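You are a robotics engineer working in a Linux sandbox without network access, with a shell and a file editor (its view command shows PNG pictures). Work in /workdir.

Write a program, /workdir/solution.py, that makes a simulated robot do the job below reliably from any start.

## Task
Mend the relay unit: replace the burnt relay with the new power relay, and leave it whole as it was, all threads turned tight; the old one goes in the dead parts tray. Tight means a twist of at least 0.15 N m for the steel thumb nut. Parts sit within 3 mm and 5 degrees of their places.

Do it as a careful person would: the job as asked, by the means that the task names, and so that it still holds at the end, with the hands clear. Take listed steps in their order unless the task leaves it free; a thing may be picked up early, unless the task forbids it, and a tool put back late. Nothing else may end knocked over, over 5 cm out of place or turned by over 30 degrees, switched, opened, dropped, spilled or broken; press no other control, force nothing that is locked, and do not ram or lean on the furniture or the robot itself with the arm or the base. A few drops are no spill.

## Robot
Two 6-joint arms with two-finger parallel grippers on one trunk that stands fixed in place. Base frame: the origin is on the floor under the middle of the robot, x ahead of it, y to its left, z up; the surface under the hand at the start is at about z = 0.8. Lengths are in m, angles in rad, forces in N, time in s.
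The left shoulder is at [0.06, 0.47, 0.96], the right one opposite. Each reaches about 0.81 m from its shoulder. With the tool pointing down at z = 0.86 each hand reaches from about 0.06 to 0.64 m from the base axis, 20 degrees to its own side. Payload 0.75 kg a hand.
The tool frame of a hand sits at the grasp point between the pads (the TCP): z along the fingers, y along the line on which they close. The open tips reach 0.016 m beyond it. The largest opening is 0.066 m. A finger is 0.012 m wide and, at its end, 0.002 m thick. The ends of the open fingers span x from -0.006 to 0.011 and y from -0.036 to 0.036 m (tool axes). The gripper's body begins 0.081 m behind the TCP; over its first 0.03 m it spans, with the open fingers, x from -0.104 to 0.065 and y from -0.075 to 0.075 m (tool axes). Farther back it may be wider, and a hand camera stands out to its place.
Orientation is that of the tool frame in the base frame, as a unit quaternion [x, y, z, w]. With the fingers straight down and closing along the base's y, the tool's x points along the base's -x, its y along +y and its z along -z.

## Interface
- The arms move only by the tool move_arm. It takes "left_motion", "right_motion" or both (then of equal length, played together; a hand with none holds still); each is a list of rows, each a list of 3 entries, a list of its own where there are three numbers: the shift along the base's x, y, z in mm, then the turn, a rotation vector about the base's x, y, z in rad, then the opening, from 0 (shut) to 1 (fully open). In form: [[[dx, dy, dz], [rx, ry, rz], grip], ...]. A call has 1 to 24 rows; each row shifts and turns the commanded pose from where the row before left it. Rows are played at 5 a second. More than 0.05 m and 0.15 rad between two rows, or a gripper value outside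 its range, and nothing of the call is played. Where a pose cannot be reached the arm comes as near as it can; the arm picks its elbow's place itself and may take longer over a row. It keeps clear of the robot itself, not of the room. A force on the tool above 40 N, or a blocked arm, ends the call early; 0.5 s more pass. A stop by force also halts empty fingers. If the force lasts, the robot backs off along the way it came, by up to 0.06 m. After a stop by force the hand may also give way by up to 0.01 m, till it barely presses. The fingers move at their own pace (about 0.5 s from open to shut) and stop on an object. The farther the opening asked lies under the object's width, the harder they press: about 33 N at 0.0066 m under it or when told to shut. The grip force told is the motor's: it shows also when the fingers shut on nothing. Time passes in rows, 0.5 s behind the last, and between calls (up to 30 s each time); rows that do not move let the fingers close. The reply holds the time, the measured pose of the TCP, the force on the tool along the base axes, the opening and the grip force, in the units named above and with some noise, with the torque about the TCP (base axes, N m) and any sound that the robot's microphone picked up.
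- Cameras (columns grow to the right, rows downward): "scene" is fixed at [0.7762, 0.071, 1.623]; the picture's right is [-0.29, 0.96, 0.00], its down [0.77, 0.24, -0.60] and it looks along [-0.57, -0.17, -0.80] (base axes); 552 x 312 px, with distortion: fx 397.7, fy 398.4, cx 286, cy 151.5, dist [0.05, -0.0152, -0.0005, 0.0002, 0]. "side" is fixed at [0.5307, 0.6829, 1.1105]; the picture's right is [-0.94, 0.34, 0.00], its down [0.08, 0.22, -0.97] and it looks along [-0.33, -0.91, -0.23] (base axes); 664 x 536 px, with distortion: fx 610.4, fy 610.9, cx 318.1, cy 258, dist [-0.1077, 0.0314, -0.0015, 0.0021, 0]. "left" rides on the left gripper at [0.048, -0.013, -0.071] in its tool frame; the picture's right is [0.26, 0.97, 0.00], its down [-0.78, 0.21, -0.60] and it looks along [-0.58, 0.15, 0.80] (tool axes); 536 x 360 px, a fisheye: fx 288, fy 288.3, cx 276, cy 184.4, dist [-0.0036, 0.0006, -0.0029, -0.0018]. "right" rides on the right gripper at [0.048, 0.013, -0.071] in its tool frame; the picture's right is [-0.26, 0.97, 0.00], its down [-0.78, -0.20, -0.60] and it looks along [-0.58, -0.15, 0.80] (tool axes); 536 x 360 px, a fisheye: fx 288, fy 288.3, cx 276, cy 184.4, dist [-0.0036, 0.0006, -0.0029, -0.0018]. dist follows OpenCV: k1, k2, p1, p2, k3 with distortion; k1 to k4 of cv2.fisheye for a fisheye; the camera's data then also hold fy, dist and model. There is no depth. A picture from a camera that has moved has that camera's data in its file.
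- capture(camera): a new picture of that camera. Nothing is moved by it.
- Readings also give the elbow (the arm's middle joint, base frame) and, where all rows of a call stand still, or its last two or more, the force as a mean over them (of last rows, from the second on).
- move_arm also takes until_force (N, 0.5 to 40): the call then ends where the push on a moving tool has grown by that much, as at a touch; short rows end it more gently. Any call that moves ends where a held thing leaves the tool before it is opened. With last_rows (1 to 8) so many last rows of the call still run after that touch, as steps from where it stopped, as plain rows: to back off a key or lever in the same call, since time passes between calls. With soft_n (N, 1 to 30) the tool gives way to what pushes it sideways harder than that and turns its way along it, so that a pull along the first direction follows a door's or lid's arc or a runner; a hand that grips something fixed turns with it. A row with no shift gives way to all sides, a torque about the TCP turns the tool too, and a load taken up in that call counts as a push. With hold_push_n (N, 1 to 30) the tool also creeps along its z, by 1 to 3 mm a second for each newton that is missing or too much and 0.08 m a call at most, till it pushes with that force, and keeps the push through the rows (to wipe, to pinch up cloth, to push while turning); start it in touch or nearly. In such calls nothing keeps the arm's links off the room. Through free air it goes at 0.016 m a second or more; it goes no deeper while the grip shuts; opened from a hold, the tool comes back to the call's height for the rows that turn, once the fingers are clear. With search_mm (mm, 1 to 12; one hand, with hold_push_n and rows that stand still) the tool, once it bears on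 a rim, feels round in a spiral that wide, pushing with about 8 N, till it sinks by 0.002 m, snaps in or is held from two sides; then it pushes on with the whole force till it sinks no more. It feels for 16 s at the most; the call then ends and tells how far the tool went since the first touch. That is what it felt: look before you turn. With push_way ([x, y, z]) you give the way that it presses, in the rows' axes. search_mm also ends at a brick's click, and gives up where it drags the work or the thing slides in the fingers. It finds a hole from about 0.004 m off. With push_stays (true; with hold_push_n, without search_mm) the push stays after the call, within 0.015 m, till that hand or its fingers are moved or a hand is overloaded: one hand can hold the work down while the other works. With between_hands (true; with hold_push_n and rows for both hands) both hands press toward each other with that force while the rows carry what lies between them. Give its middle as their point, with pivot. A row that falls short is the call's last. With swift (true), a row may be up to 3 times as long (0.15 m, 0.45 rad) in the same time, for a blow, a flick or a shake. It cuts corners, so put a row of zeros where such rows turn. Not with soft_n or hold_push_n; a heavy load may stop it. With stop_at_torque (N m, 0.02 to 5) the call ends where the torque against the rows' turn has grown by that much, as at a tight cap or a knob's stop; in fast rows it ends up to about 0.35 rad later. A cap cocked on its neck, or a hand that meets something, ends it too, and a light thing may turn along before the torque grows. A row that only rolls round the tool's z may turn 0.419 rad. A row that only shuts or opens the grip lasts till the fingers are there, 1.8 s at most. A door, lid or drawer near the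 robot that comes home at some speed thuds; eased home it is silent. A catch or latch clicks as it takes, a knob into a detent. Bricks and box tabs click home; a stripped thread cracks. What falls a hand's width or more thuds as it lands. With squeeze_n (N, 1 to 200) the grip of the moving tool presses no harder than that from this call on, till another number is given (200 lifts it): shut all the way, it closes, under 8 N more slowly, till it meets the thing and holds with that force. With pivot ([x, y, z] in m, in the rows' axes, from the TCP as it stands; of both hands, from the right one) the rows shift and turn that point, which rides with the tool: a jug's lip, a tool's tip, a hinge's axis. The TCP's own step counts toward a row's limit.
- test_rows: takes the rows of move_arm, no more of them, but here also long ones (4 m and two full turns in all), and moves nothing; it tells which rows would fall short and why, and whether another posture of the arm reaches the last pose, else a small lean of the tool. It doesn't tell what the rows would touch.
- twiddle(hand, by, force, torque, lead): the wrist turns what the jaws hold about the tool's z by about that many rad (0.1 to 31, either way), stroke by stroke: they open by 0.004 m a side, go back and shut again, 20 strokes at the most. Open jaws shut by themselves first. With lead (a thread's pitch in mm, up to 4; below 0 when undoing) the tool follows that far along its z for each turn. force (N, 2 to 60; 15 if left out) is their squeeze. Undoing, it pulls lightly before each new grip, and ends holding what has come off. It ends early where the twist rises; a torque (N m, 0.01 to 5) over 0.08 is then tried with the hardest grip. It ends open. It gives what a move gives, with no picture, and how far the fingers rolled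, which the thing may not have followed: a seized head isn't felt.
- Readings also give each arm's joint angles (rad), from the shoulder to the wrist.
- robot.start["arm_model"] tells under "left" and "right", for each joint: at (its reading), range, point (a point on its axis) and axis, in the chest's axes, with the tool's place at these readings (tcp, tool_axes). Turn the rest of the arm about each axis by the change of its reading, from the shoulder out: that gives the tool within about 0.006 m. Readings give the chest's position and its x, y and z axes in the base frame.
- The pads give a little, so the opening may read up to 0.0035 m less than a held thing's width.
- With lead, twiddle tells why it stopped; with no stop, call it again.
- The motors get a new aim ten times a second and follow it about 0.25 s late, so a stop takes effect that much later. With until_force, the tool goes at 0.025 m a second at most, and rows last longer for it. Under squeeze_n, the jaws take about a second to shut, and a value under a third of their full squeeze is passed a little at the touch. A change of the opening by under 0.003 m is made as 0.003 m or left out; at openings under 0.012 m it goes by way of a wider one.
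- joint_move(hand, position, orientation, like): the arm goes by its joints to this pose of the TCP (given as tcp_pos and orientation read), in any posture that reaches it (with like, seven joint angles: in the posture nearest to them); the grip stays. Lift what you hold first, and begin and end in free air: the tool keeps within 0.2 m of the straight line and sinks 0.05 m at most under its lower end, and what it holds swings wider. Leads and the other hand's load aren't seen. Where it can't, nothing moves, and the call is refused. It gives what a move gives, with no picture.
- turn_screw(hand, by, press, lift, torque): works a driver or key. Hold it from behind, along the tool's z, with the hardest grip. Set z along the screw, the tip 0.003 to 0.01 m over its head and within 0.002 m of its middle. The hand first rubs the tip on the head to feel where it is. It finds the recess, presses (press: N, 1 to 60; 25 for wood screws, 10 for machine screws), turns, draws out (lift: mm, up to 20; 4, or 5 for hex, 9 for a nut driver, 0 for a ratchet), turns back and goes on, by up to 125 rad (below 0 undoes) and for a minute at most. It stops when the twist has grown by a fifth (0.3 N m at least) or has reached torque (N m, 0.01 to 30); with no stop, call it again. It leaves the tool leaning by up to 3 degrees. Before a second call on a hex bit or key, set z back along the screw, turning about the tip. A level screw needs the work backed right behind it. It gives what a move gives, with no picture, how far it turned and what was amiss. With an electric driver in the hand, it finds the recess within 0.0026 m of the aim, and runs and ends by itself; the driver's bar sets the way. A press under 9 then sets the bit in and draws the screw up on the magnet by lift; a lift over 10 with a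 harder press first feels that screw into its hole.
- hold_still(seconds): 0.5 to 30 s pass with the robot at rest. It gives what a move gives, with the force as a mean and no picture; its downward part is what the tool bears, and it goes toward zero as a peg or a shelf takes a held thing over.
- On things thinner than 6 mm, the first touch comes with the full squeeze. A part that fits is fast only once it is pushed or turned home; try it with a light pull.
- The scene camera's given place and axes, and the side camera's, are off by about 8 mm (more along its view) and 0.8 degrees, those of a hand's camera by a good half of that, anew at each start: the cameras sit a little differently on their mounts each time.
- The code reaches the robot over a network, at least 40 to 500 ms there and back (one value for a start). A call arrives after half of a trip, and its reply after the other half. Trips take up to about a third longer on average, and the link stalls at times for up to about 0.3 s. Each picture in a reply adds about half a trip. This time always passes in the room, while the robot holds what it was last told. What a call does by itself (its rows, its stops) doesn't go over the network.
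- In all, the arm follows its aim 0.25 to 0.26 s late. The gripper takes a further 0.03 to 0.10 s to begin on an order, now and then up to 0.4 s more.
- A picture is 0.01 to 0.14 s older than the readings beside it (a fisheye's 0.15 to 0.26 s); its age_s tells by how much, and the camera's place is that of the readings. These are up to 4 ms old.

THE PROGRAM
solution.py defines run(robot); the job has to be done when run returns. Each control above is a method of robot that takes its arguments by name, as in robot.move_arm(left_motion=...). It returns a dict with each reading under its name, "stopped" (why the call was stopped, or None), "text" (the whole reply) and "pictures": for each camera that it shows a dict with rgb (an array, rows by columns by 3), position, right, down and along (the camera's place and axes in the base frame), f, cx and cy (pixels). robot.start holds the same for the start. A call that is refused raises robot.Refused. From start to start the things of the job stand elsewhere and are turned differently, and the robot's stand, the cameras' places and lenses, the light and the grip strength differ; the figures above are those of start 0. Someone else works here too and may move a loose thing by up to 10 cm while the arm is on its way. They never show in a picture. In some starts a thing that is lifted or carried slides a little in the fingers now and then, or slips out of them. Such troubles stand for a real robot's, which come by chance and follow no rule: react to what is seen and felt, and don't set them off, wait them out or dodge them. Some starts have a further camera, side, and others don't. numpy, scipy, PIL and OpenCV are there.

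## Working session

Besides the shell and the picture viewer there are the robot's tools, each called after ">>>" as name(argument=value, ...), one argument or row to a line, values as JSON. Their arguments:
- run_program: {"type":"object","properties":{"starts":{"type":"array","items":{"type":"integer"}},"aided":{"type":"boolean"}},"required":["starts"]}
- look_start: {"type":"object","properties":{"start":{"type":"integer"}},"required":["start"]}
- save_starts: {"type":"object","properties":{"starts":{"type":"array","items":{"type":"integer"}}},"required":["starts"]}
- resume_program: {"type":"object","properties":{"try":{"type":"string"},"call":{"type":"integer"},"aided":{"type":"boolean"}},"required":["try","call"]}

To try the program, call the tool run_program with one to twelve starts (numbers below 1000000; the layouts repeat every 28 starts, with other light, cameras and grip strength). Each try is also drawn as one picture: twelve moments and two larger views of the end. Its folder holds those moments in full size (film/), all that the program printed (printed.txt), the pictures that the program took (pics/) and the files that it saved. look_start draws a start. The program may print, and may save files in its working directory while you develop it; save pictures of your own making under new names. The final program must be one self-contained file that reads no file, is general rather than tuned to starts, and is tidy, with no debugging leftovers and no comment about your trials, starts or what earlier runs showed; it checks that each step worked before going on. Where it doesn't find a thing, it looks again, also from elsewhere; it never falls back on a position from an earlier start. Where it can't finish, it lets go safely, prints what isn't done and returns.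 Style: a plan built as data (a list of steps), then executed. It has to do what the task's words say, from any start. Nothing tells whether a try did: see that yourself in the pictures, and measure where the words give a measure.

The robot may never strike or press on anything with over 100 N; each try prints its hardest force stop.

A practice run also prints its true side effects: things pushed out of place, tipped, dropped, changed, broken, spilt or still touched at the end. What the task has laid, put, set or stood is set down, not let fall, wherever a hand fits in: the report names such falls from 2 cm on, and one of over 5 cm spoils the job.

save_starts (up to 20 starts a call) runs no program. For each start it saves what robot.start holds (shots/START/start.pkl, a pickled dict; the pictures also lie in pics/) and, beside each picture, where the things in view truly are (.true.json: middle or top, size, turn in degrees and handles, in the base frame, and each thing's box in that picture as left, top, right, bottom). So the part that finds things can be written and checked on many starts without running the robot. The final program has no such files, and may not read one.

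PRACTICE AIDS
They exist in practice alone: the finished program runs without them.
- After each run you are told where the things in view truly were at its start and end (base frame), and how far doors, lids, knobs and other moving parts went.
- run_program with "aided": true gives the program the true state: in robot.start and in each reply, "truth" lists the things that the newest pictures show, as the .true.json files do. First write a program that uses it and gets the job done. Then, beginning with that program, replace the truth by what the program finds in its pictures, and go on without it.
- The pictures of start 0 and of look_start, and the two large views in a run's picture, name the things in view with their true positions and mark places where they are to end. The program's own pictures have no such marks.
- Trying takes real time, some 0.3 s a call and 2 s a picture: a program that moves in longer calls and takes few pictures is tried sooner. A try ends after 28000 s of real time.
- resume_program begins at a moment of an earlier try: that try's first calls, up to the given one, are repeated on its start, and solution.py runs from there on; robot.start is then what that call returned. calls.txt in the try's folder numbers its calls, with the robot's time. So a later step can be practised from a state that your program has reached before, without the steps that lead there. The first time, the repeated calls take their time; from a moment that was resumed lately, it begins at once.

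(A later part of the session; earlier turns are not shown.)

```bash
cd /workdir; cat src/b_vision2.py src/c_arm.py
```

```text
RELAY_MIDDLE = shift(z=0.029)


def relay_skin():
    """Patches of the new relay's surface about its middle: place, normal times area, paint."""
    patches = []
    for paint, low, high, count in ((0, (-14, -12, 14.2), (14, 12, 45), (6, 6, 7)),
                                    (2, (-14, -12, 9), (14, 12, 14.2), (6, 6, 2)),
                                    (3, (-8, -9, 0), (8, 9, 9), (4, 4, 2))):
        cell = np.subtract(high, low) / count
        for index in np.ndindex(*count):
            for axis in range(3):
                for side, last in ((-1, 0), (1, count[axis] - 1)):
                    normal = np.eye(3)[axis] * side
                    point = low + (np.add(index, 0.5) + normal / 2) * cell
                    if index[axis] == last and (axis < 2 or (paint, side) in ((0, 1), (2, -1))):
                        label = axis == 2 and paint == 0 and abs(point[0]) < 10 and abs(point[1]) < 9
                        patches.append(np.r_[point * MM, normal * cell.prod() / cell[axis], paint + label])
    patches = np.array(patches)
    return apply(inv(RELAY_MIDDLE), patches[:, :3]), patches[:, 3:6], patches[:, 6].astype(int)


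def orange_patches(picture, near, radius):
    """Place, pixels and area of the orange patches of a relay's size around a place, nearest first."""
    found = []
    for blob in blobs(picture.orange(), 25):
        place = picture.on_level(blob.mean(0), near[2])[0]
        area = len(blob) * (norm(place - picture.pose[:3, 3]) / picture.focal[0] / MM) ** 2
        if 300 < area < 2000 and norm(place - near) < radius:
            found.append((place, blob, area))
    return sorted(found, key=lambda patch: norm(patch[0] - near))


def meeting_point(eyes, rays, near):
    """The point nearest to some rays, drawn faintly toward a guess."""
    across = np.eye(3) - rays[:, :, None] * rays[:, None]
    pull = 0.002 * np.eye(3)
    return np.linalg.solve(across.sum(0) + pull, np.einsum("nij,nj->i", across, eyes) + pull @ near)


def paint_maps(picture, blob):
    """How well each pixel suits the relay's orange case, its label, its black foot and its pins."""
    warm, _, light = picture.hues(0.4)
    hull = cv2.fillConvexPoly(np.zeros(warm.shape, np.uint8), cv2.convexHull(blob.astype(np.int32)), 1)
    lead = picture.smooth[..., 0] - picture.smooth[..., 2] * np.exp(picture.grey[0] - picture.grey[2])
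    orange = picture.orange() & grown(hull, 2) & (lead > 0.3 * cv2.dilate(lead, np.ones((3, 3))))
    bench = np.median(light[grown(hull, 16) & ~grown(hull, 6)])
    plain, lighter = np.clip(4 * warm + 1.4, -0.4, 0.8), np.clip(2 * (light - bench), 0, 1)
    label = np.where(orange | ~grown(hull, 1), -1, 3 * lighter - 1)
    foot = np.where(orange, -1, np.where(hull, plain - 1.4 * lighter, plain))
    pins = np.where(grown(hull, 2), 0, lighter * (plain > 0.4))
    maps = np.dstack([orange * 2 - 1, label, foot, pins]) * ~picture.hidden[..., None]
    return cv2.GaussianBlur(maps.astype(np.float32), (0, 0), 1.2)


def match_relay(views, near):
    """The new relay's pose, however it lies, from (picture, orange blob) pairs."""
    points, normals, paint = relay_skin()
    maps = [paint_maps(picture, blob) for picture, blob in views]
    eyes = np.array([picture.pose[:3, 3] for picture, _ in views])

    def locate(pixels):
        rays = [picture.pose[:3, :3] @ picture.rays(p)[0] for (picture, _), p in zip(views, pixels)]
        return meeting_point(eyes, np.array(rays), near)

    def merit(turns, place):
        total, middles = 0, []
        for (picture, blob), suits, eye in zip(views, maps, eyes):
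            lens = (picture.pixels(place + np.eye(3) * MM) - picture.pixels(place)) / MM
            sight = turns.transpose(0, 2, 1) @ (eye - place)
            area = np.maximum(sight @ normals.T - (points * normals).sum(1), 0) / norm(eye - place)
            spread = points @ turns.transpose(0, 2, 1) @ lens / (1 - sight @ points.T / (sight[0] @ sight[0]))[..., None]
            orange = area * (paint == 0) + 1e-6
            middles.append(blob.mean(0) - np.einsum("np,npk->nk", orange, spread) / orange.sum(1)[:, None])
            index = np.clip(np.rint(spread + middles[-1][:, None]).astype(int), 0, picture.size - 1)
            total = total + (area * suits[index[..., 1], index[..., 0], paint]).sum(1) / 1000
        return total / len(views), np.array(middles)

    place, chance = locate([blob.mean(0) for _, blob in views]), np.random.default_rng(0)
    turns = Rotation.random(6000, random_state=0).as_matrix()
    place = locate(np.median(merit(turns[:200], place)[1], 1))
    turns = turns[np.argsort(-merit(turns, place)[0])[:100]]
    for stride in (0.14, 0.1, 0.07, 0.05, 0.03, 0.02):
        tries = rot(chance.normal(0, stride, (30, 3)) * (np.arange(30) > 0)[:, None]) @ turns[:, None]
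        merits, middles = merit(tries.reshape(-1, 3, 3), place)
        turns = tries[np.arange(len(turns)), merits.reshape(-1, 30).argmax(1)]
        best = merits.argmax()
        place = locate(middles[:, best])
    return pose(tries.reshape(-1, 3, 3)[best], place) @ inv(RELAY_MIDDLE), merits[best]


def shade(picture, T, y0, y1):
    """Mean log brightness of a band of the label of the relay at pose T; nan where it is hidden."""
    band = np.mgrid[-9:9:37j, y0:y1:9j, 45:45:1j].reshape(3, -1).T * MM
    pixels = picture.pixels(apply(T, band))
    return np.log(picture.colours(pixels).mean(1) + 5).mean() if picture.inside(pixels).all() else np.nan


class Bench:
    """A map of where the pictures show bare bench."""

    CELL = 0.005

    def __init__(self):
        self.cells = np.mgrid[0.1:0.7:self.CELL, -0.95:0.95:self.CELL, BENCH:BENCH:1j][..., 0].transpose(1, 2, 0)
        self.votes = np.zeros(self.cells.shape[:2])
        self.taken = np.zeros(self.cells.shape[:2], bool)

    def add(self, picture):
        """Bare bench is blue and no brighter than its surroundings; near pictures count most."""
        warm, green, light = (cv2.medianBlur(hue.astype(np.float32), 5) for hue in picture.hues(1.2))
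        blue = (warm < -0.2) & (np.abs(green) < 0.1) & ~picture.hidden
        if blue.mean() < 0.02:
            return
        v, u = np.indices(blue.shape) / 300
        terms = np.dstack([u ** 0, u, v, u * u, u * v, v * v])
        bare = blue & (light < terms @ np.linalg.lstsq(terms[blue], light[blue], rcond=None)[0] + 0.45)
        sight = apply(inv(picture.pose), self.cells)
        pixels = picture.project(sight)
        seen = picture.inside(pixels, 12) & (unit(sight)[..., 2] > 0.55)
        self.votes += seen * (picture.pick(bare, pixels) - 0.55) / norm(sight, axis=2) ** 4

    def take(self, point, radius):
        self.taken |= norm(self.cells[..., :2] - point[:2], axis=2) < radius

    def claim(self, discs, shoulder, wish):
        """A point near the wish and in easy reach, with free bench in these discs (shift along y, radius)."""
        bare = cv2.medianBlur((self.votes > 0).astype(np.uint8), 5) & ~self.taken
        room = cv2.distanceTransform(np.pad(bare, 1), cv2.DIST_L2, 5)[1:-1, 1:-1] * self.CELL
        room[np.abs(norm(self.cells[..., :2] - shoulder[:2], axis=2) - 0.385) > 0.125] = 0
        spare = np.min([np.roll(room, -round(y / self.CELL), 1) - radius for y, radius in discs], 0)
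        merit = np.minimum(spare, 0.005) + 0.1 * np.minimum(spare, 0.03)
        merit -= 0.02 * norm(self.cells[..., :2] - wish[:2], axis=2)
        best = np.unravel_index(merit.argmax(), merit.shape)
        if spare[best] < -0.015:
            raise Trouble("no free place shows on the bench")
        for y, radius in discs:
            self.take(self.cells[best] + [0, y, 0], radius)
        return self.cells[best]

# ---------------------------------------------------------------- arms

class Arm:
    """One arm, moved by true poses: joint offsets and friction are made up for."""

    JOINTS = [0, 1, 3, 4, 5, 6]
    HAND, REACH = 0.2, 0.598
    SLACK = np.array([4.0, 0.0, 8.0, 3.6, 3.2, 4.0]) * 1e-3

    def __init__(self, link, hand):
        self.link, self.hand = link, hand
        start = link.reply
        model = start["arm_model"][hand]
        chest = np.array(start["chest position"])
        self.home = pose(rot(rotvec(np.array(model["tool_axes"]).T)), model["tcp"] + chest)
        self.points = np.array(model["point"])[self.JOINTS] + chest
        axes = unit(np.array(model["axis"])[self.JOINTS])
        self.signs = np.r_[np.ones(5), np.sign(axes[5] @ self.home[:3, 2])]
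        self.axes = axes * self.signs[:, None]
        self.zero = np.array(model["at"])[self.JOINTS] * self.signs
        self.shoulder = self.points[1]
        self.offsets, self.bias = np.zeros(6), np.eye(4)
        self.lag = np.zeros(6)
        self.grip = 1.0
        self.axis = -UP
        self.read_mount = inv(self.read_pose()) @ camera_pose(start["pictures"][hand])
        self.mount = self.read_mount.copy()

    def read(self, name):
        return np.array(self.link.reply[self.hand + "_" + name])

    def read_pose(self):
        return pose(Rotation.from_quat(self.read("orientation")).as_matrix(), self.read("tcp_pos"))

    @property
    def width(self):
        return float(self.read("gripper_width"))

    def chain(self, q):
        """Tool pose and Jacobian at these joint angles."""
        T, points, axes = np.eye(4), np.zeros((6, 3)), np.zeros((6, 3))
        for j, R in enumerate(rot(self.axes * (q - self.zero)[:, None])):
            points[j], axes[j] = apply(T, self.points[j]), T[:3, :3] @ self.axes[j]
            T = T @ pose(R, self.points[j] - R @ self.points[j])
        T = T @ self.home
        return T, np.c_[np.cross(axes, T[:3, 3] - points), axes].T

    def solve(self, T, q):
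        """Joint angles near q for a tool pose, and what they fall short by."""
        for _ in range(40):
            now, J = self.chain(q)
            error = gap(now, T)
            if np.abs(error).max() < 1e-5:
                break
            step = np.linalg.solve(J.T @ J + 1e-5 * np.eye(6), J.T @ error)
            q = q + step * min(1.0, 0.4 / np.abs(step).max())
        return q, np.abs(error).max()

    def joints(self, read_pose=None):
        seed = self.read("joint angles")[self.JOINTS] * self.signs
        return self.solve(self.read_pose() if read_pose is None else read_pose, seed)[0]

    def tool_at(self, q):
        """The tool's true pose at these joint readings."""
        return self.bias @ self.chain(q + self.offsets)[0]

    def readings_at(self, T, q):
        """The joint readings, near q, at which the tool truly has this pose."""
        return self.solve(inv(self.bias) @ T, q + self.offsets)[0] - self.offsets

    @property
    def tool(self):
        return self.tool_at(self.joints())

    def slack(self, T):
        """Half the dead band of each joint; the shoulder's grows with its load."""
        slack = self.SLACK.copy()
        slack[1] = 0.0013 + 0.0215 * norm((T[:3, 3] - self.shoulder)[:2])
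        return slack

    def bearing(self, point):
        """Direction from the shoulder to a point, seen from above."""
        return np.arctan2(point[1] - self.shoulder[1], point[0] - self.shoulder[0])

    def stretch(self, T):
        return norm(apply(inv(self.bias) @ T, [0, 0, -self.HAND]) - self.shoulder)

    def leaned(self, T, pivot=None, axis=None, spare=0.0):
        """This pose, leaned about the pivot just enough to bring it within reach."""
        pivot = shift(*(T[:3, 3] if pivot is None else pivot))
        inward = spin(self.bearing(T[:3, 3]))[:, 1] * -1
        axis = inward if axis is None else axis * np.sign(axis @ inward)
        for angle in np.arange(0, 0.8, 0.005):
            leaned = pivot @ pose(rot(axis * angle)) @ inv(pivot) @ T
            if self.stretch(leaned) < self.REACH - spare:
                return leaned
        raise Trouble(f"the {self.hand} hand does not reach there")

    def roll_at(self, T):
        """The wrist's roll at this pose."""
        seed = np.array([self.zero[0], 0, 1.2, 0, 1.3, 0])
        turned = self.bearing(T[:3, 3]) - self.bearing(self.home[:3, 3])
        seed[0] += turned * self.axes[0, 2]
        seed[5] = rotvec(self.chain(seed)[0][:3, :3].T @ T[:3, :3])[2]
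        return wrap(self.readings_at(T, seed)[5])

    def route(self, goal, step, detour=0.0):
        """Poses and joint readings along the straight line, unwinding the wrist if need be."""
        q, start = self.joints(), self.tool
        way, swing = goal[:3, 3] - start[:3, 3], swing_to(start[:3, 2], goal[:3, 2])
        roll = rotvec((rot(swing) @ start[:3, :3]).T @ goal[:3, :3])[2] + detour
        count = int(max(norm(way) / step, np.hypot(norm(swing), roll) / 0.125)) + 1
        route = []
        for share in np.arange(1, count + 1) / count:
            T = moved(start, np.r_[way, swing] * share) @ pose(spin(roll * share))
            q = self.readings_at(T, q)
            route.append((T, q))
        if abs(q[5]) > np.pi and not detour:
            return self.route(goal, step, wrap(q[5]) - q[5])
        return route

    def follow(self, goal, step):
        """Moves once along the straight line to a true pose; the arm's sag stays in its plane."""
        route, q = self.route(goal, step), self.joints()
        lag, aims, count = self.lag, [q + self.lag], len(route)
        for T, joints in route:
            last, q = q, joints
            lag = np.clip(lag + 10 * (q - last), -self.slack(T), self.slack(T))
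            aims.append(q + lag)
        sag = swing_to(self.chain(aims[0])[0][:3, 2], self.axis)
        poses = [turned(self.chain(aim)[0], rot(self.axes[0] * (aim[0] - aims[0][0])) @ sag) for aim in aims]
        steps = [gap(a, b) for a, b in zip(poses, poses[1:])]
        steps[-1:] = [steps[-1] * 0.65, steps[-1] * 0.35] if count > 1 else steps[-1:]
        self.play(steps + [np.zeros(6)])
        self.note_lag(lag, q - self.joints(), self.slack(goal))

    def slide(self, way, step=0.012):
        """Shifts the tool without a turn of its aim, which is the steadier kind of move."""
        q = self.joints()
        T, J = self.chain(q + self.offsets)
        slack, to_joints = self.slack(T), inv(J)[:, :3]
        count = int(norm(way) / step) + 1
        aims = np.outer(np.arange(1, count + 1) / count, way)
        wanted = aims.copy()
        for _ in range(200):
            lags = self.lag + aims @ to_joints.T
            aims += 0.3 * (wanted - (lags - np.clip(lags, -slack, slack)) @ J[:3].T)
        steps = np.diff(np.vstack([np.zeros(3), aims, aims[-1]]), axis=0)
        self.play(np.c_[steps, 0 * steps])
        lag = np.clip(lags[-1], -slack, slack)
        self.note_lag(lag, q + lags[-1] - lag - self.joints(), slack)

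    def note_lag(self, lag, short, slack):
        """Keeps where each joint rests in its dead band; one that was dragged is at the edge."""
        dragged = np.abs(lag) > 0.99 * slack
        self.lag = np.clip(lag + np.where(dragged, 0.2, 1.0) * short, -slack, slack)

    def go(self, goal, within=0.004, step=0.03):
        """Moves to a true pose and corrects until the tool is that near to it."""
        for _ in range(3):
            self.follow(goal, step)
            if norm(gap(self.tool, goal)[3:]) < (0.012 if within < 0.004 else 0.06):
                break
        self.settle(goal[:3, 3], within)
        if norm(gap(self.tool, goal) * [1, 1, 1, 0.05, 0.05, 0.05]) > within + 0.008:
            raise Trouble(f"the {self.hand} hand did not get to its place")

    def settle(self, point, within):
        for _ in range(10):
            way = point - self.tool[:3, 3]
            if norm(way * [1, 1, 0.5]) < within or norm(self.read("force")) > 25:
                break
            self.slide(way)

    def creep(self, way, stride, force):
        """Shifts the tool stride by stride, up or down; tells whether it got there unhindered."""
        start, along = self.tool[:3, 3], unit(way)
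        for _ in range(int(2 * norm(way) / stride) + 3):
            before = self.tool[:3, 3]
            rest = (start + way - before) @ along
            if rest < 0.0007:
                return True
            asked = min(rest, stride)
            self.slide(along * asked + 0.7 * (start + way - before - along * rest), 0.005)
            push = -self.read("force")[2] * np.sign(along[2]) - force
            if push > 8 or push > 0 and (self.tool[:3, 3] - before) @ along < 0.5 * asked:
                break
        return False

    def set_grip(self, width):
        self.grip = float(np.clip(width / 0.066, 0, 1))
        self.play(np.zeros((2, 6)))

    def shoot(self, masked=True):
        """A picture of the hand's camera, with its true place and the fingers masked."""
        shot = Picture(self.link.robot.capture(camera=self.hand)["pictures"][self.hand])
        shot.joints = self.joints(shot.pose @ inv(self.read_mount))
        shot.width = self.width
        return self.place(shot) if masked else shot

    def place(self, shot):
        shot.pose = self.tool_at(shot.joints) @ self.mount
        shot.hidden = finger_mask(shot, self.mount, shot.width, 3)
        shot.balance(shot.smooth[~grown(~shot.hidden, 12)])
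        return shot

    def rolls(self, angle, rise=0.0, pace=0.4):
        """Steps that roll the wrist alone, by this angle about the tool's z."""
        count = int(abs(angle) / pace) + 1
        return [np.r_[UP * rise, self.axis * angle] / count] * count

    def wind(self, angle):
        self.play(self.rolls(angle - self.joints()[5]))

    def find_axis(self, end):
        """Rolls half a turn, up to this wrist angle, to learn the axis of the commanded pose."""
        self.wind(end - np.sign(end) * np.pi)
        before = self.read_pose()[:3, 2]
        self.play(self.rolls(np.sign(end) * np.pi))
        self.axis = unit(self.axis + (self.read_pose()[:3, 2] - before) / 2)

    def play(self, steps, **options):
        rows = []
        for step in steps:
            turn = 0.41 if norm(np.cross(step[3:], self.axis)) < 1e-6 else 0.145
            parts = int(max(norm(step[:3]) / 0.048, norm(step[3:]) / turn)) + 1
            rows += [[(step[:3] / parts / MM).tolist(), (step[3:] / parts).tolist(), self.grip]] * parts
            self.axis = rot(step[3:]) @ self.axis
        for first in range(0, len(rows), 24):
            motion = {self.hand + "_motion": rows[first:first + 24]}
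            reply = self.link.call("move_arm", **motion, **options)
            if reply["stopped"]:
                self.axis = self.read_pose()[:3, 2]
                break
        return reply


class Link:
    """The line to the robot; it keeps the newest readings."""

    def __init__(self, robot):
        self.robot, self.reply = robot, robot.start

    def call(self, control, **arguments):
        self.reply = getattr(self.robot, control)(**arguments)
        return self.reply

    def overview(self, camera):
        """A picture of a fixed camera, balanced on the robot's grey plinth."""
        picture = Picture(self.robot.capture(camera=camera)["pictures"][camera])
        plinth = picture.pixels(np.mgrid[0.02:0.18:9j, -0.35:0.35:30j, 0.83:0.83:1j].reshape(3, -1).T)
        picture.balance(picture.colours(plinth[picture.inside(plinth)]))
        return picture
```

```bash
cd /workdir; cat src/d_cal.py src/e_hand.py
```

```text
def calibrate(arm, mount, sightings, anchor):
    """Fits the joint offsets and the camera's turn to sightings of the standing unit.

    A sighting is (joint readings, the unit's pose in the camera's frame).
    Returns the unit's pose and how far off each sighting is, in standard errors.
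    """
    tips, top = shift(0.004, 0, 0.008), shift(z=0.07)
    spread = [0.01, 0.006, 0.006, 0.05, 0.03, 0.05] + [0.0003] * 3 + [0.005] * 3 + [0.03, 0.03, 0.03]

    def unpack(x):
        return (x[:6], tips @ moved(np.eye(4), x[6:12]) @ inv(tips) @ mount,
                anchor @ pose(spin(x[14]), [x[12], x[13], 0]))

    def misses(x):
        offsets, new_mount, place = unpack(x)
        rows = [gap(place @ top, arm.chain(q + offsets)[0] @ new_mount @ seen @ top)
                / ([0.0007] * 3 + [0.004] * 3) for q, seen in sightings]
        return np.r_[np.ravel(rows), x / spread]

    x = np.r_[arm.offsets, np.zeros(9)]
    result = least_squares(misses, x, loss="soft_l1", x_scale=0.01, max_nfev=25)
    arm.offsets, arm.mount, place = unpack(result.x)
    return place, np.abs(result.fun[:-15]).reshape(-1, 6).max(1)


def learn_arm(arm, shots, shape, anchor):
    """Calibrates an arm on its pictures of the closed unit; returns the unit's pose."""
    mount, score = find_mount(shots, arm.read_mount)
    if score < 0.6:
        raise Trouble(f"the {arm.hand} camera does not show the fingers clearly")
    arm.mount, arm.bias, place = mount, np.eye(4), anchor
    for rough in (True, False):
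        sightings = []
        for shot in map(arm.place, shots):
            guesses = [inv(shot.pose) @ place]
            for _ in range(2 if rough else 1):
                guesses.append(align_cover(shot, guesses[-1]))
            fit = best_fit(shape, [(shot, np.eye(4))], guesses, [0.02] * 3 + [0.2] * 3, (10, 6, 4, 2.5, 2))
            if fit.score > 0.65:
                sightings.append((shot.joints, fit.pose))
        if len(sightings) < (2 if rough else 4):
            raise Trouble(f"the {arm.hand} camera does not show the unit where it was")
        place, errors = calibrate(arm, mount, sightings, anchor)
    while errors.max() > 4:
        if len(sightings) == 4:
            raise Trouble(f"the {arm.hand} camera's views of the unit disagree")
        del sightings[errors.argmax()]
        place, errors = calibrate(arm, mount, sightings, anchor)
    return place


# ---------------------------------------------------------------- hands

PAD = shift(0.004, 0, 0.016)
HALF_TURN = np.radians(np.arange(-90, 90, 4))
STANDING = [0.006, 0.006, 0.003, 0.007, 0.007, 0.05]
CLOSING_IN = (12, 8, 5, 3, 2, 2)


class Thing:
    """Something that is looked for and handled.

    It is found again by its outline at `level`, tried at `turns` and with its origin on each of
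    `floors`. The fingers find it `width` wide and carry it at the height `carry`; `slop` tells
    how far it may shift in them.
    """

    def __init__(self, name, shape, level=0.0, turns=HALF_TURN, floors=(BENCH,), width=0.0, carry=0.0, slop=None):
        self.name, self.shape, self.level, self.turns, self.floors = name, shape, level, turns, floors
        self.width, self.carry, self.slop = width, carry, slop
        self.pose, self.fitted, self.lost = None, True, False

    def refit(self, shot, guesses):
        """Takes the best pose that the picture bears out; tells whether there is one."""
        spread = np.multiply(STANDING, [1, 1, 2, 6, 6, 1] if self.lost else 1)
        fit = best_fit(self.shape, [(shot, shot.pose)], map(levelled, guesses), spread, CLOSING_IN)
        if fit.score > 0.66 and fit.count > 35:
            self.pose = fit.pose
        return self.pose is fit.pose

    def search(self, shot, span):
        places = [shift(z=floor - self.pose[2, 3]) @ self.pose for floor in self.floors]
        return self.refit(shot, [guess for near in places
                                 for guess in spot_flat(shot, self.shape, self.level, near, span, self.turns)])


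class Hand(Arm):
    """An arm and its load; `hold` is the load's pose in the tool frame."""

    def __init__(self, link, hand):
        super().__init__(link, hand)
        self.load, self.hold = None, None

    def play(self, steps, **options):
        reply = super().play(steps, **options)
        surprise = reply["stopped"] and not options
        if surprise:
            self.link.call("hold_still", seconds=1.0)
        if self.load and self.width < 0.6 * self.load.width:
            thing, self.load = self.load, None
            thing.pose, thing.lost = self.carried, True
            self.set_grip(thing.width + 0.014)
            self.slide(UP * 0.03)
            raise Trouble(f"the {thing.name} slipped out of the {self.hand} hand")
        if surprise:
            raise Trouble(f"the {self.hand} arm was stopped: {reply['stopped']}")
        return reply

    @property
    def carried(self):
        return self.tool @ self.hold

    def look(self):
        """A steady picture; the load is measured in it, then masked."""
        self.link.call("hold_still", seconds=0.5)
        shot = self.shoot()
        if self.load and self.load.slop:
            guesses = [shift(*self.tool[2, :3] * -sunk * MM) @ self.hold for sunk in (0, 2.5, 5, 7.5, 10, 12.5)]
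            fit = best_fit(self.load.shape, [(shot, self.mount)], guesses, self.load.slop)
            if fit.score > 0.7:
                self.hold = fit.pose
        if self.load:
            shot.hide(apply(self.carried, self.load.shape.points), 5)
        return shot

    def view(self, point, back, height, roll=0.0):
        """A pose for looking at a point: so far back from it, at this height."""
        R = spin(self.bearing(point) + roll)
        return self.leaned(pose(R @ DOWN, np.r_[point[:2], height] - R[:, 0] * back), spare=0.008)

    def within_roll(self, T):
        """This pose, rolled just enough to keep the wrist off its stops."""
        roll = self.roll_at(T)
        return T @ pose(spin(np.clip(roll, -2.95, 2.95) - roll))

    def travel(self, goal, within=0.004, floor=None):
        """Goes to a pose; a longer way leads up, across above the floor, and down."""
        floor = floor or (self.load.carry if self.load else 0.942)
        here = self.tool
        way = gap(here, goal)
        if norm(way[:2]) > 0.015 or norm(way[3:]) > 0.3:
            for T in (here, goal):
                if T[2, 3] < floor - 0.005:
                    self.go(self.leaned(shift(z=floor - T[2, 3]) @ T), 0.008)
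        self.go(goal, within)

    def rest(self):
        point = self.shoulder + [0.27, 0.08 * np.sign(self.shoulder[1]), 0.1]
        if norm(self.tool[:3, 3] - point) > 0.03:
            self.travel(self.view(point, 0, point[2]), 0.02)

    def pinch(self, thing):
        """Shuts the fingers and checks by their width that the thing is between them."""
        opening = self.width
        self.set_grip(0)
        if not -0.003 < self.width - thing.width < 0.006:
            self.set_grip(opening)
            raise Trouble(f"the {self.hand} fingers missed the {thing.name}")

    def grasp(self, thing):
        self.pinch(thing)
        self.load, self.hold, thing.lost = thing, inv(self.tool) @ thing.pose, False

    def close_in(self, grip, run=0.025, short=0.003):
        """Goes the last part of the way to a grip along the fingers, feeling for obstacles."""
        self.travel(grip @ shift(z=-run), 0.0008)
        if not self.creep(grip[:3, 3] - self.tool[:3, 3], 0.007, 5):
            self.slide(-0.001 * grip[:3, 2])
            if norm(grip[:3, 3] - self.tool[:3, 3]) > short + 0.001:
                self.slide(-run * grip[:3, 2])
                raise Trouble(f"something is in the way of the {self.hand} fingers")

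    def release(self, back=0.03):
        """Lets go, and backs off along the fingers."""
        self.load.pose, self.load = self.carried, None
        self.set_grip(self.width + 0.016)
        self.slide(-back * self.tool[:3, 2])

    def put_down(self, place, floor=None):
        """Lowers the load until it bears on its place, and lets go."""
        self.travel(self.leaned(shift(z=0.022) @ place @ inv(self.hold)), 0.003, floor)
        self.look()
        height = self.carried[2, 3] - place[2, 3]
        if self.creep(-UP * (height - 0.008), 0.006, 5) and self.creep(-UP * 0.02, 0.002, 4.5):
            raise Trouble(f"the {self.load.name} found nothing to stand on")
        if self.carried[2, 3] - place[2, 3] > 0.016:
            raise Trouble(f"something is in the way of the {self.load.name}")
        self.release()
```

```bash
cd /workdir; sed -n 1,345p src/f_job.py
```

```text
# ---------------------------------------------------------------- the job

SURVEY = [(0.06, 0.19, 0, 0), (0.05, 0.16, 1.2, 0), (0.05, 0.17, -1.2, 0),
          (0.09, 0.2, 0.3, 0.3), (0.02, 0.18, -0.5, -0.25), (0.03, 0.16, 0, 0)]
RELAY_VIEWS = [(0.09, 0), (0.08, 0.9), (0.06, 1.8), (0.08, -0.9), (0.05, -1.8), (0.04, 0.3), (0.08, 2.6), (0.11, 1.3)]
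FEEL_ROUND = np.array([(0, 0), (0.9, 0), (-0.9, 0), (0, 0.9), (0, -0.9),
                       (1.3, 1.3), (-1.3, -1.3), (1.3, -1.3), (-1.3, 1.3)]) * MM
ALONG = spin(np.pi) @ DOWN
LEAD = MM / (2 * np.pi)
THREAD = 0.006
WOUND = 2.75
TIGHT = 0.165


def gripper_hull(opening):
    """Points on the underside of the gripper's body and on its fingers (tool frame), and the room each needs."""
    body = np.mgrid[-104:65:13j, -75:75:11j, -81:-81:1j].reshape(3, -1).T
    camera = np.mgrid[30:68:3j, -8:34:3j, -58:-58:1j].reshape(3, -1).T
    fingers = [(x, side * (opening / MM / 2 + y), z) for z in np.arange(15, -67, -4.5) for side in (-1, 1)
               for x in np.linspace(0.36 * z - 7, 12 - 0.18 * z, 4) for y in (1.6 - 0.1 * z, 10 - 0.52 * z)]
    points = np.vstack([body, camera, fingers]) * MM
    return points, np.interp(-points[:, 2], [-0.016, 0.06], [0.003, 0.012])


class Job:
    """The steps of the job. Each may be called again after a mishap and goes on from there."""

    def __init__(self, robot):
        self.link = Link(robot)
        self.right, self.left = self.hands = [Hand(self.link, hand) for hand in HANDS]
        self.bench = Bench()
        self.unit = Thing("relay unit", cover_shape(STUDS), 0.085)
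        self.tray = Thing("dead parts tray", tray_shape(), 0.024)
        self.cover = Thing("cover", cover_shape([]), 0.085, floors=(BENCH - 0.024, BENCH + 0.006), width=0.0125,
                           carry=0.99, slop=[0.002, 0.001, 0.002, 0.02, 0.06, 0.02])
        self.nuts = [Thing("thumb nut", nut_shape(), 0.015, [0], (BENCH, BENCH + 0.088), 0.022, 0.946,
                           [0.003, 0.001, 0.002, 0.01, 0.04, 0.001]) for _ in STUDS]
        self.relay = Thing("new relay", relay_shape(), width=0.0227, carry=0.97,
                           slop=[0.003, 0.001, 0.003, 0.02, 0.06, 0.02])
        self.burnt = Thing("burnt relay", relay_shape(label=False), width=0.0227, carry=0.97)
        self.relay.fitted = False
        self.socket, self.spare = None, None
        self.chance = np.random.default_rng(0)

    # ---- seeing

    def mark(self, thing, fitted):
        """Notes that a part has left or joined the unit, which changes the unit's looks."""
        thing.fitted = fitted
        if self.cover.fitted:
            self.unit.shape = cover_shape([stud for stud, nut in zip(STUDS, self.nuts) if nut.fitted])
            self.unit.level = 0.085
        else:
            odd = "burnt" if self.burnt.fitted else "good" if self.relay.fitted else "empty"
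            self.unit.shape = open_shape([odd if i == self.socket else "good" for i in range(3)])
            self.unit.level = 0.029

    def use(self, hand):
        """Gets the other hand out of the way."""
        (self.left if hand is self.right else self.right).rest()
        return hand

    def search(self, hand, thing, span=0.13):
        if not hand.load:
            hand.grip = 1.0
        for roll, height in ((0, 1.03), (1.2, 1.0), (-1.2, 1.0), (2.5, 1.0), (0, 1.1)):
            hand.travel(hand.view(thing.pose[:3, 3], 0.09, height, roll), 0.02)
            shot = hand.look()
            for nut in self.nuts:
                if thing in self.nuts and nut is not thing:
                    shot.hide(apply(self.stud(nut, 0.085) if nut.fitted else nut.pose, nut.shape.points), 4)
            if thing.search(shot, span):
                return
        raise Trouble(f"the {thing.name} is not to be seen")

    def approach(self, hand, thing, goal, rises=(0.065, 0.03)):
        """Brings the hand over goal(), which hangs on the thing's pose, by sight. Returns the last picture."""
        opening = hand.grip
        for _ in range(4):
            for rise in rises:
                hand.grip, aim = opening, goal()
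                hand.travel(hand.leaned(shift(z=rise) @ aim), 0.003)
                shot = hand.look()
                if not thing.refit(shot, [thing.pose]):
                    self.search(hand, thing)
                    break
                if norm(gap(aim, goal())[:2]) > 0.012:
                    break
            else:
                return shot
        raise Trouble(f"the {thing.name} does not stay in sight")

    def pick(self, hand, thing, grip):
        """Takes a standing thing; grip() is the tool's pose for that."""
        hand.grip = (thing.width + 0.02) / 0.066
        self.approach(hand, thing, grip)
        hand.close_in(grip())
        hand.grasp(thing)
        hand.creep(UP * 0.02, 0.007, 14)
        hand.look()

    def line_up(self, hand, place):
        """Brings the load to place() by sight of both the load and the unit."""
        hand.go(place() @ inv(hand.hold), 0.0007)
        for _ in range(4):
            if not self.unit.refit(hand.look(), [self.unit.pose]):
                raise Trouble("the unit is not where it was")
            way = gap(hand.carried, place())[:3]
            if norm(way[:2]) < 0.0005:
                break
            hand.settle(hand.tool[:3, 3] + way, 0.0004)

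    def seat(self, hand, place, clear, leeway, force):
        """Lowers the load from a clear height into its place; where it catches, feels round for it."""
        for offset in FEEL_ROUND:
            hand.settle(hand.tool[:3, 3] + apply(place, [*offset, clear]) - hand.carried[:3, 3], 0.0004)
            hand.creep(-UP * (clear + 0.004), 0.0025, force)
            height = hand.carried[2, 3] - place[2, 3]
            if height < leeway:
                return
            hand.creep(UP * max(clear - height, 0.002), 0.004, 12)
            hand.look()
        raise Trouble(f"the {hand.load.name} does not go into its place")

    def stands_proud(self, hand, thing, place):
        """How far a part is seen above place(), its seat on the unit."""
        top = thing.shape.points[:, 2].max()
        shot = self.approach(hand, self.unit, lambda: hand.view(place()[:3, 3], 0.005, place()[2, 3] + top), (0.045,))
        guesses = [place() @ shift(z=z * MM) for z in (0, 3, 6, 9)]
        fit = best_fit(thing.shape, [(shot, shot.pose)], guesses, [0.0004, 0.0004, 0.004, 0.005, 0.005, 0.01], (4, 3, 2, 2))
        if fit.score < 0.5:
            raise Trouble(f"the {thing.name} does not show in its place")
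        return fit.pose[2, 3] - place()[2, 3]

    # ---- getting to know the bench

    def overviews(self):
        """Pictures of the whole bench: from the fixed cameras, then from the hands held high."""
        for hand in self.hands:
            hand.rest()
        for camera in ("scene", "side"):
            if camera in self.link.robot.start["pictures"]:
                yield self.link.overview(camera)
        for hand in self.hands:
            for side in (0.2, 0.45):
                hand.travel(pose(DOWN, [0.28, side * np.sign(hand.shoulder[1]), 1.1]), 0.02)
                yield hand.look()
            hand.rest()

    def spot_unit(self):
        for picture in self.overviews():
            fit = spot_cover(picture, self.unit.shape)
            if fit and fit.score > 0.65:
                return pose(spin(heading(fit.pose)), [*fit.pose[:2, 3], BENCH])
        raise Trouble("the relay unit is not to be seen")

    def survey(self, hand, anchor):
        """Looks at the unit from several sides and calibrates the hand on it."""
        hand.grip, shots, top = 0.6, [], apply(anchor, [0, 0, 0.085])
        for back, height, roll, lean in SURVEY:
            R = spin(hand.bearing(top) + roll)
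            view = pose(R @ rot([0, lean, 0]) @ DOWN, anchor[:3, 3] + R @ [-back, 0, height])
            view = hand.leaned(view, top, spare=0.008)
            view[2, 3] = max(view[2, 3], 0.958)
            hand.go(hand.leaned(view, spare=0.008), 0.03, 0.04)
            self.link.call("hold_still", seconds=0.5)
            shots.append(hand.shoot(masked=False))
        return learn_arm(hand, shots, self.unit.shape, anchor)

    def calibrate(self):
        """Both hands learn their true places from the unit, which the fixed camera watches meanwhile."""
        before = self.spot_unit()
        by_right = self.survey(self.use(self.right), before)
        by_left = self.survey(self.use(self.left), by_right)
        if norm(gap(before, self.spot_unit()) * [1, 1, 0, 0, 0, 0.1]) > 0.007:
            raise Trouble("the unit has been moved")
        self.left.bias, self.unit.pose = by_right @ inv(by_left), by_right

    def map_bench(self):
        """Finds the tray and free places for the parts, and gives each nut to the nearer hand."""
        self.bench, centre = Bench(), self.unit.pose[:3, 3]
        for hand in self.hands:
            hand.grip = 1.0
            for side in (0.7, 0.5, 0.27):
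                hand.travel(pose(DOWN, [0.3, side * np.sign(hand.shoulder[1]), 1.07]), 0.02)
                self.bench.add(hand.look())
            hand.rest()
        self.tray.pose = shift(0.03, 0.22) @ self.unit.pose
        self.search(self.left, self.tray, 0.22)
        self.find_relay()
        for point, radius in ((centre, 0.17), (self.tray.pose[:3, 3], 0.11), (self.relay.pose[:3, 3], 0.09)):
            self.bench.take(point, radius)
        discs = [(0.14, 0.06), (0.045, 0.085), (-0.045, 0.085)]
        self.spare = self.bench.claim(discs, self.right.shoulder, np.array([centre[0], -0.58]))
        for nut, stud in zip(self.nuts, STUDS):
            nut.stud, nut.rise = np.array(stud) * MM, 0.0
            point = apply(self.unit.pose, [*nut.stud, 0])
            nut.hand = min(self.hands, key=lambda hand: norm(point - hand.shoulder))
            spot = self.bench.claim([(0, 0.045)], nut.hand.shoulder, point)
            nut.spot = pose(spin(nut.hand.bearing(spot)), spot)

    # ---- the new relay

    def relay_leads(self):
        """Places where the new relay may be: where it was, then orange patches anywhere."""
        near = np.r_[self.unit.pose[:2, 3] + [0.05, -0.2], BENCH + 0.02]
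        if self.relay.pose is not None:
            near[:2] = apply(self.relay.pose, RELAY_MIDDLE[:3, 3])[:2]
            yield near
        for picture in self.overviews():
            self.hide_unit(picture)
            for place, _, _ in orange_patches(picture, near, 0.6)[:3]:
                if self.right.stretch(pose(DOWN, place)) < 0.63:
                    yield place

    def hide_unit(self, picture):
        if not self.cover.fitted:
            picture.hide(apply(self.unit.pose, np.mgrid[-0.08:0.08:5j, -0.05:0:2j, 0.03:0.08:2j].reshape(3, -1).T), 4)

    def find_relay(self):
        """Finds the new relay's pose, however it lies, from the three views that glare spoils least."""
        hand = self.right
        for near in self.relay_leads():
            self.use(hand).grip, sightings = 1.0, []
            for count, (back, roll) in enumerate(RELAY_VIEWS):
                hand.travel(hand.view(near, back, 0.95, roll), 0.02)
                shot = hand.look()
                self.hide_unit(shot)
                for near, blob, area in orange_patches(shot, near, 0.025 if sightings else 0.15)[:1]:
                    sightings.append((area, shot, blob))
                views = [view[1:] for view in sorted(sightings, key=lambda view: -view[0])[:3]]
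                if count == 1 and not views:
                    break
                if count >= 4 and len(views) == 3 and any(view[0] is shot or count == 4 for view in views):
                    T, merit = match_relay(views, near)
                    if merit > 0.8:
                        self.relay.pose = self.read_label([view[0] for view in views], T) if T[2, 2] > 0.95 else T
                        self.relay.lost = False
                        return
        raise Trouble("the new relay is not to be seen")

    def read_label(self, shots, T):
        """The upright relay's pose, turned so that the label's bold line is on its +y side."""
        guesses = [levelled(T) @ pose(spin(turn)) for turn in (0, np.pi / 2)]
        views = [(shot, shot.pose) for shot in shots]
        T = best_fit(self.relay.shape, views, guesses, [0.004] * 3 + [0.02, 0.02, 0.1]).pose
        bold = np.nansum([shade(shot, T, -6.5, -2.5) - shade(shot, T, 2.5, 6.5) for shot in shots])
        return T if bold > 0 else T @ pose(spin(np.pi))

    def crowding(self, T, opening):
        """By how much the gripper, on its way in to this pose, lacks room."""
        points, needs = gripper_hull(opening)
        points, needs = apply(T, np.vstack([points, points - UP * 0.025])), np.tile(needs, 2)
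        things = [self.unit, self.tray] + [self.cover] * (not self.cover.fitted)
        rooms = [thing.shape.room(apply(inv(thing.pose), points)) for thing in things]
        rooms.append(points[:, 2] - BENCH - 2 * (needs - 0.003))
        return max((needs - np.min(rooms, 0)).max(), 0)

    def side_grip(self, opening):
        """The best grip across the lying relay: near to upright, in reach and clear of the unit."""
        hand, M = self.right, self.relay.pose @ RELAY_MIDDLE
        across, choices = min(M[:3, :2].T, key=lambda axis: abs(axis[2])), []
        for y in (across, -across):
            level = unit(y * [1, 1, 0])
            for slant in np.arange(-0.3, 0.31, 0.15):
                for pitch in np.arange(-0.6, 0.61, 0.2):
                    side = slant - np.arcsin(y[2])
                    R = np.c_[np.cross(UP, level), level, -UP] @ rot([side, 0, 0]) @ rot([0, pitch, 0])
                    T = pose(R, M[:3, 3] - MM * UP) @ inv(PAD)
                    cost = (300 * self.crowding(T, opening) + 100 * max(hand.stretch(T) - 0.585, 0) + 2 * abs(slant)
                            + 0.6 * abs(side) + 0.5 * abs(pitch) + 0.3 * abs(R[:, 2] @ M[:3, 2])
                            + 5 * max(abs(R[:, 2] @ M[:3, 2]) - 0.6, 0) + self.chance.uniform(0, 0.1))
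                    choices.append((cost, T))
        choices = sorted(choices, key=lambda choice: choice[0])[:20]
        return min(choices, key=lambda choice: choice[0] + 0.05 * hand.roll_at(choice[1]) ** 2)[1]

    def take_lying_relay(self, grip, short, *square):
        """Closes on the relay's sides, which the pads set square and centre."""
        hand = self.right
        hand.grip = 0.64
        hand.close_in(hand.within_roll(grip), 0.04, short)
        hand.grasp(self.relay)
        middle = hand.hold @ RELAY_MIDDLE
        middle[1, 3] = 0
        hand.hold = squared(middle, *[way @ hand.tool[:3, :3] for way in square], np.eye(3)[1]) @ inv(RELAY_MIDDLE)
        hand.creep(UP * 0.03, 0.01, 14)

    def lay_relay_out(self):
        """Lays the relay flat on free bench, its pins to the right."""
        hand = self.right
        if not hand.load:
            self.take_lying_relay(self.side_grip(0.042), 0.008)
        closing, axis = hand.tool[:3, 1], hand.carried[:3, 2]
        upper = np.cross(closing, axis) * np.sign(-np.cross(closing, axis) @ hand.tool[:3, 2])
        frame = np.c_[np.cross(axis, upper), axis, upper]
        thickness = 0.028 if hand.width < 0.025 else 0.024
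        place = pose(frame.T @ hand.carried[:3, :3], self.spare + [0, -0.01, thickness / 2])
        hand.put_down(place @ inv(RELAY_MIDDLE))

    def tip_relay_up(self):
        """Takes the flat relay at a slant, turns it a quarter and stands it on its pins."""
        hand, M = self.right, self.relay.pose @ RELAY_MIDDLE
        pins = unit(M[:3, 2] * [-1, -1, 0])
        R = np.c_[pins, np.cross(pins, UP), -UP] @ rot([0, 0.61, 0])
        self.take_lying_relay(pose(R, M[:3, 3] + pins * 0.004 - UP * 0.003) @ inv(PAD), 0.004, UP)
        lying = hand.carried
        standing = turned(lying, swing_to(lying[:3, 2], UP))
        hand.put_down(pose(standing[:3, :3], self.spare + [0, 0.14, 0]), floor=0.885)

    def stand_relay(self):
        """Brings the new relay onto its pins, so that it can be taken from above."""
        hand = self.use(self.right)
        for _ in range(5):
            if not hand.load:
                self.find_relay()
            M = self.relay.pose @ RELAY_MIDDLE
            if not hand.load and M[2, 2] > 0.95:
                return
            if not hand.load and M[1, 2] > 0.93 and norm(M[:2, 3] - self.spare[:2]) < 0.04:
                self.tip_relay_up()
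            else:
                self.lay_relay_out()
        raise Trouble("the new relay does not stay upright")

    # ---- the nuts

    def stud(self, nut, height):
        """The pose of a nut whose foot is this high on its stud."""
        point = apply(self.unit.pose, [*nut.stud, height])
        return pose(spin(nut.hand.bearing(point)), point)

    def nut_grip(self, nut):
        """The tool's pose in the nut's frame: leaned as far as the way to the stud asks for."""
        top = self.stud(nut, 0.106)
        return inv(top) @ nut.hand.leaned(top @ pose(DOWN, UP * 0.02), apply(top, UP * 0.0095))

    def aim_at_nut(self, nut, rise):
        """Where the tool has to be, as it points now, for a nut that is this far undone."""
        return self.stud(nut, 0.0945 + rise)[:3, 3] - nut.hand.tool[:3, 2] * 0.0105

    def ring_nut(self, nut, end):
        """Puts the open fingers round a nut, with the wrist wound up to this angle."""
        hand = nut.hand
```

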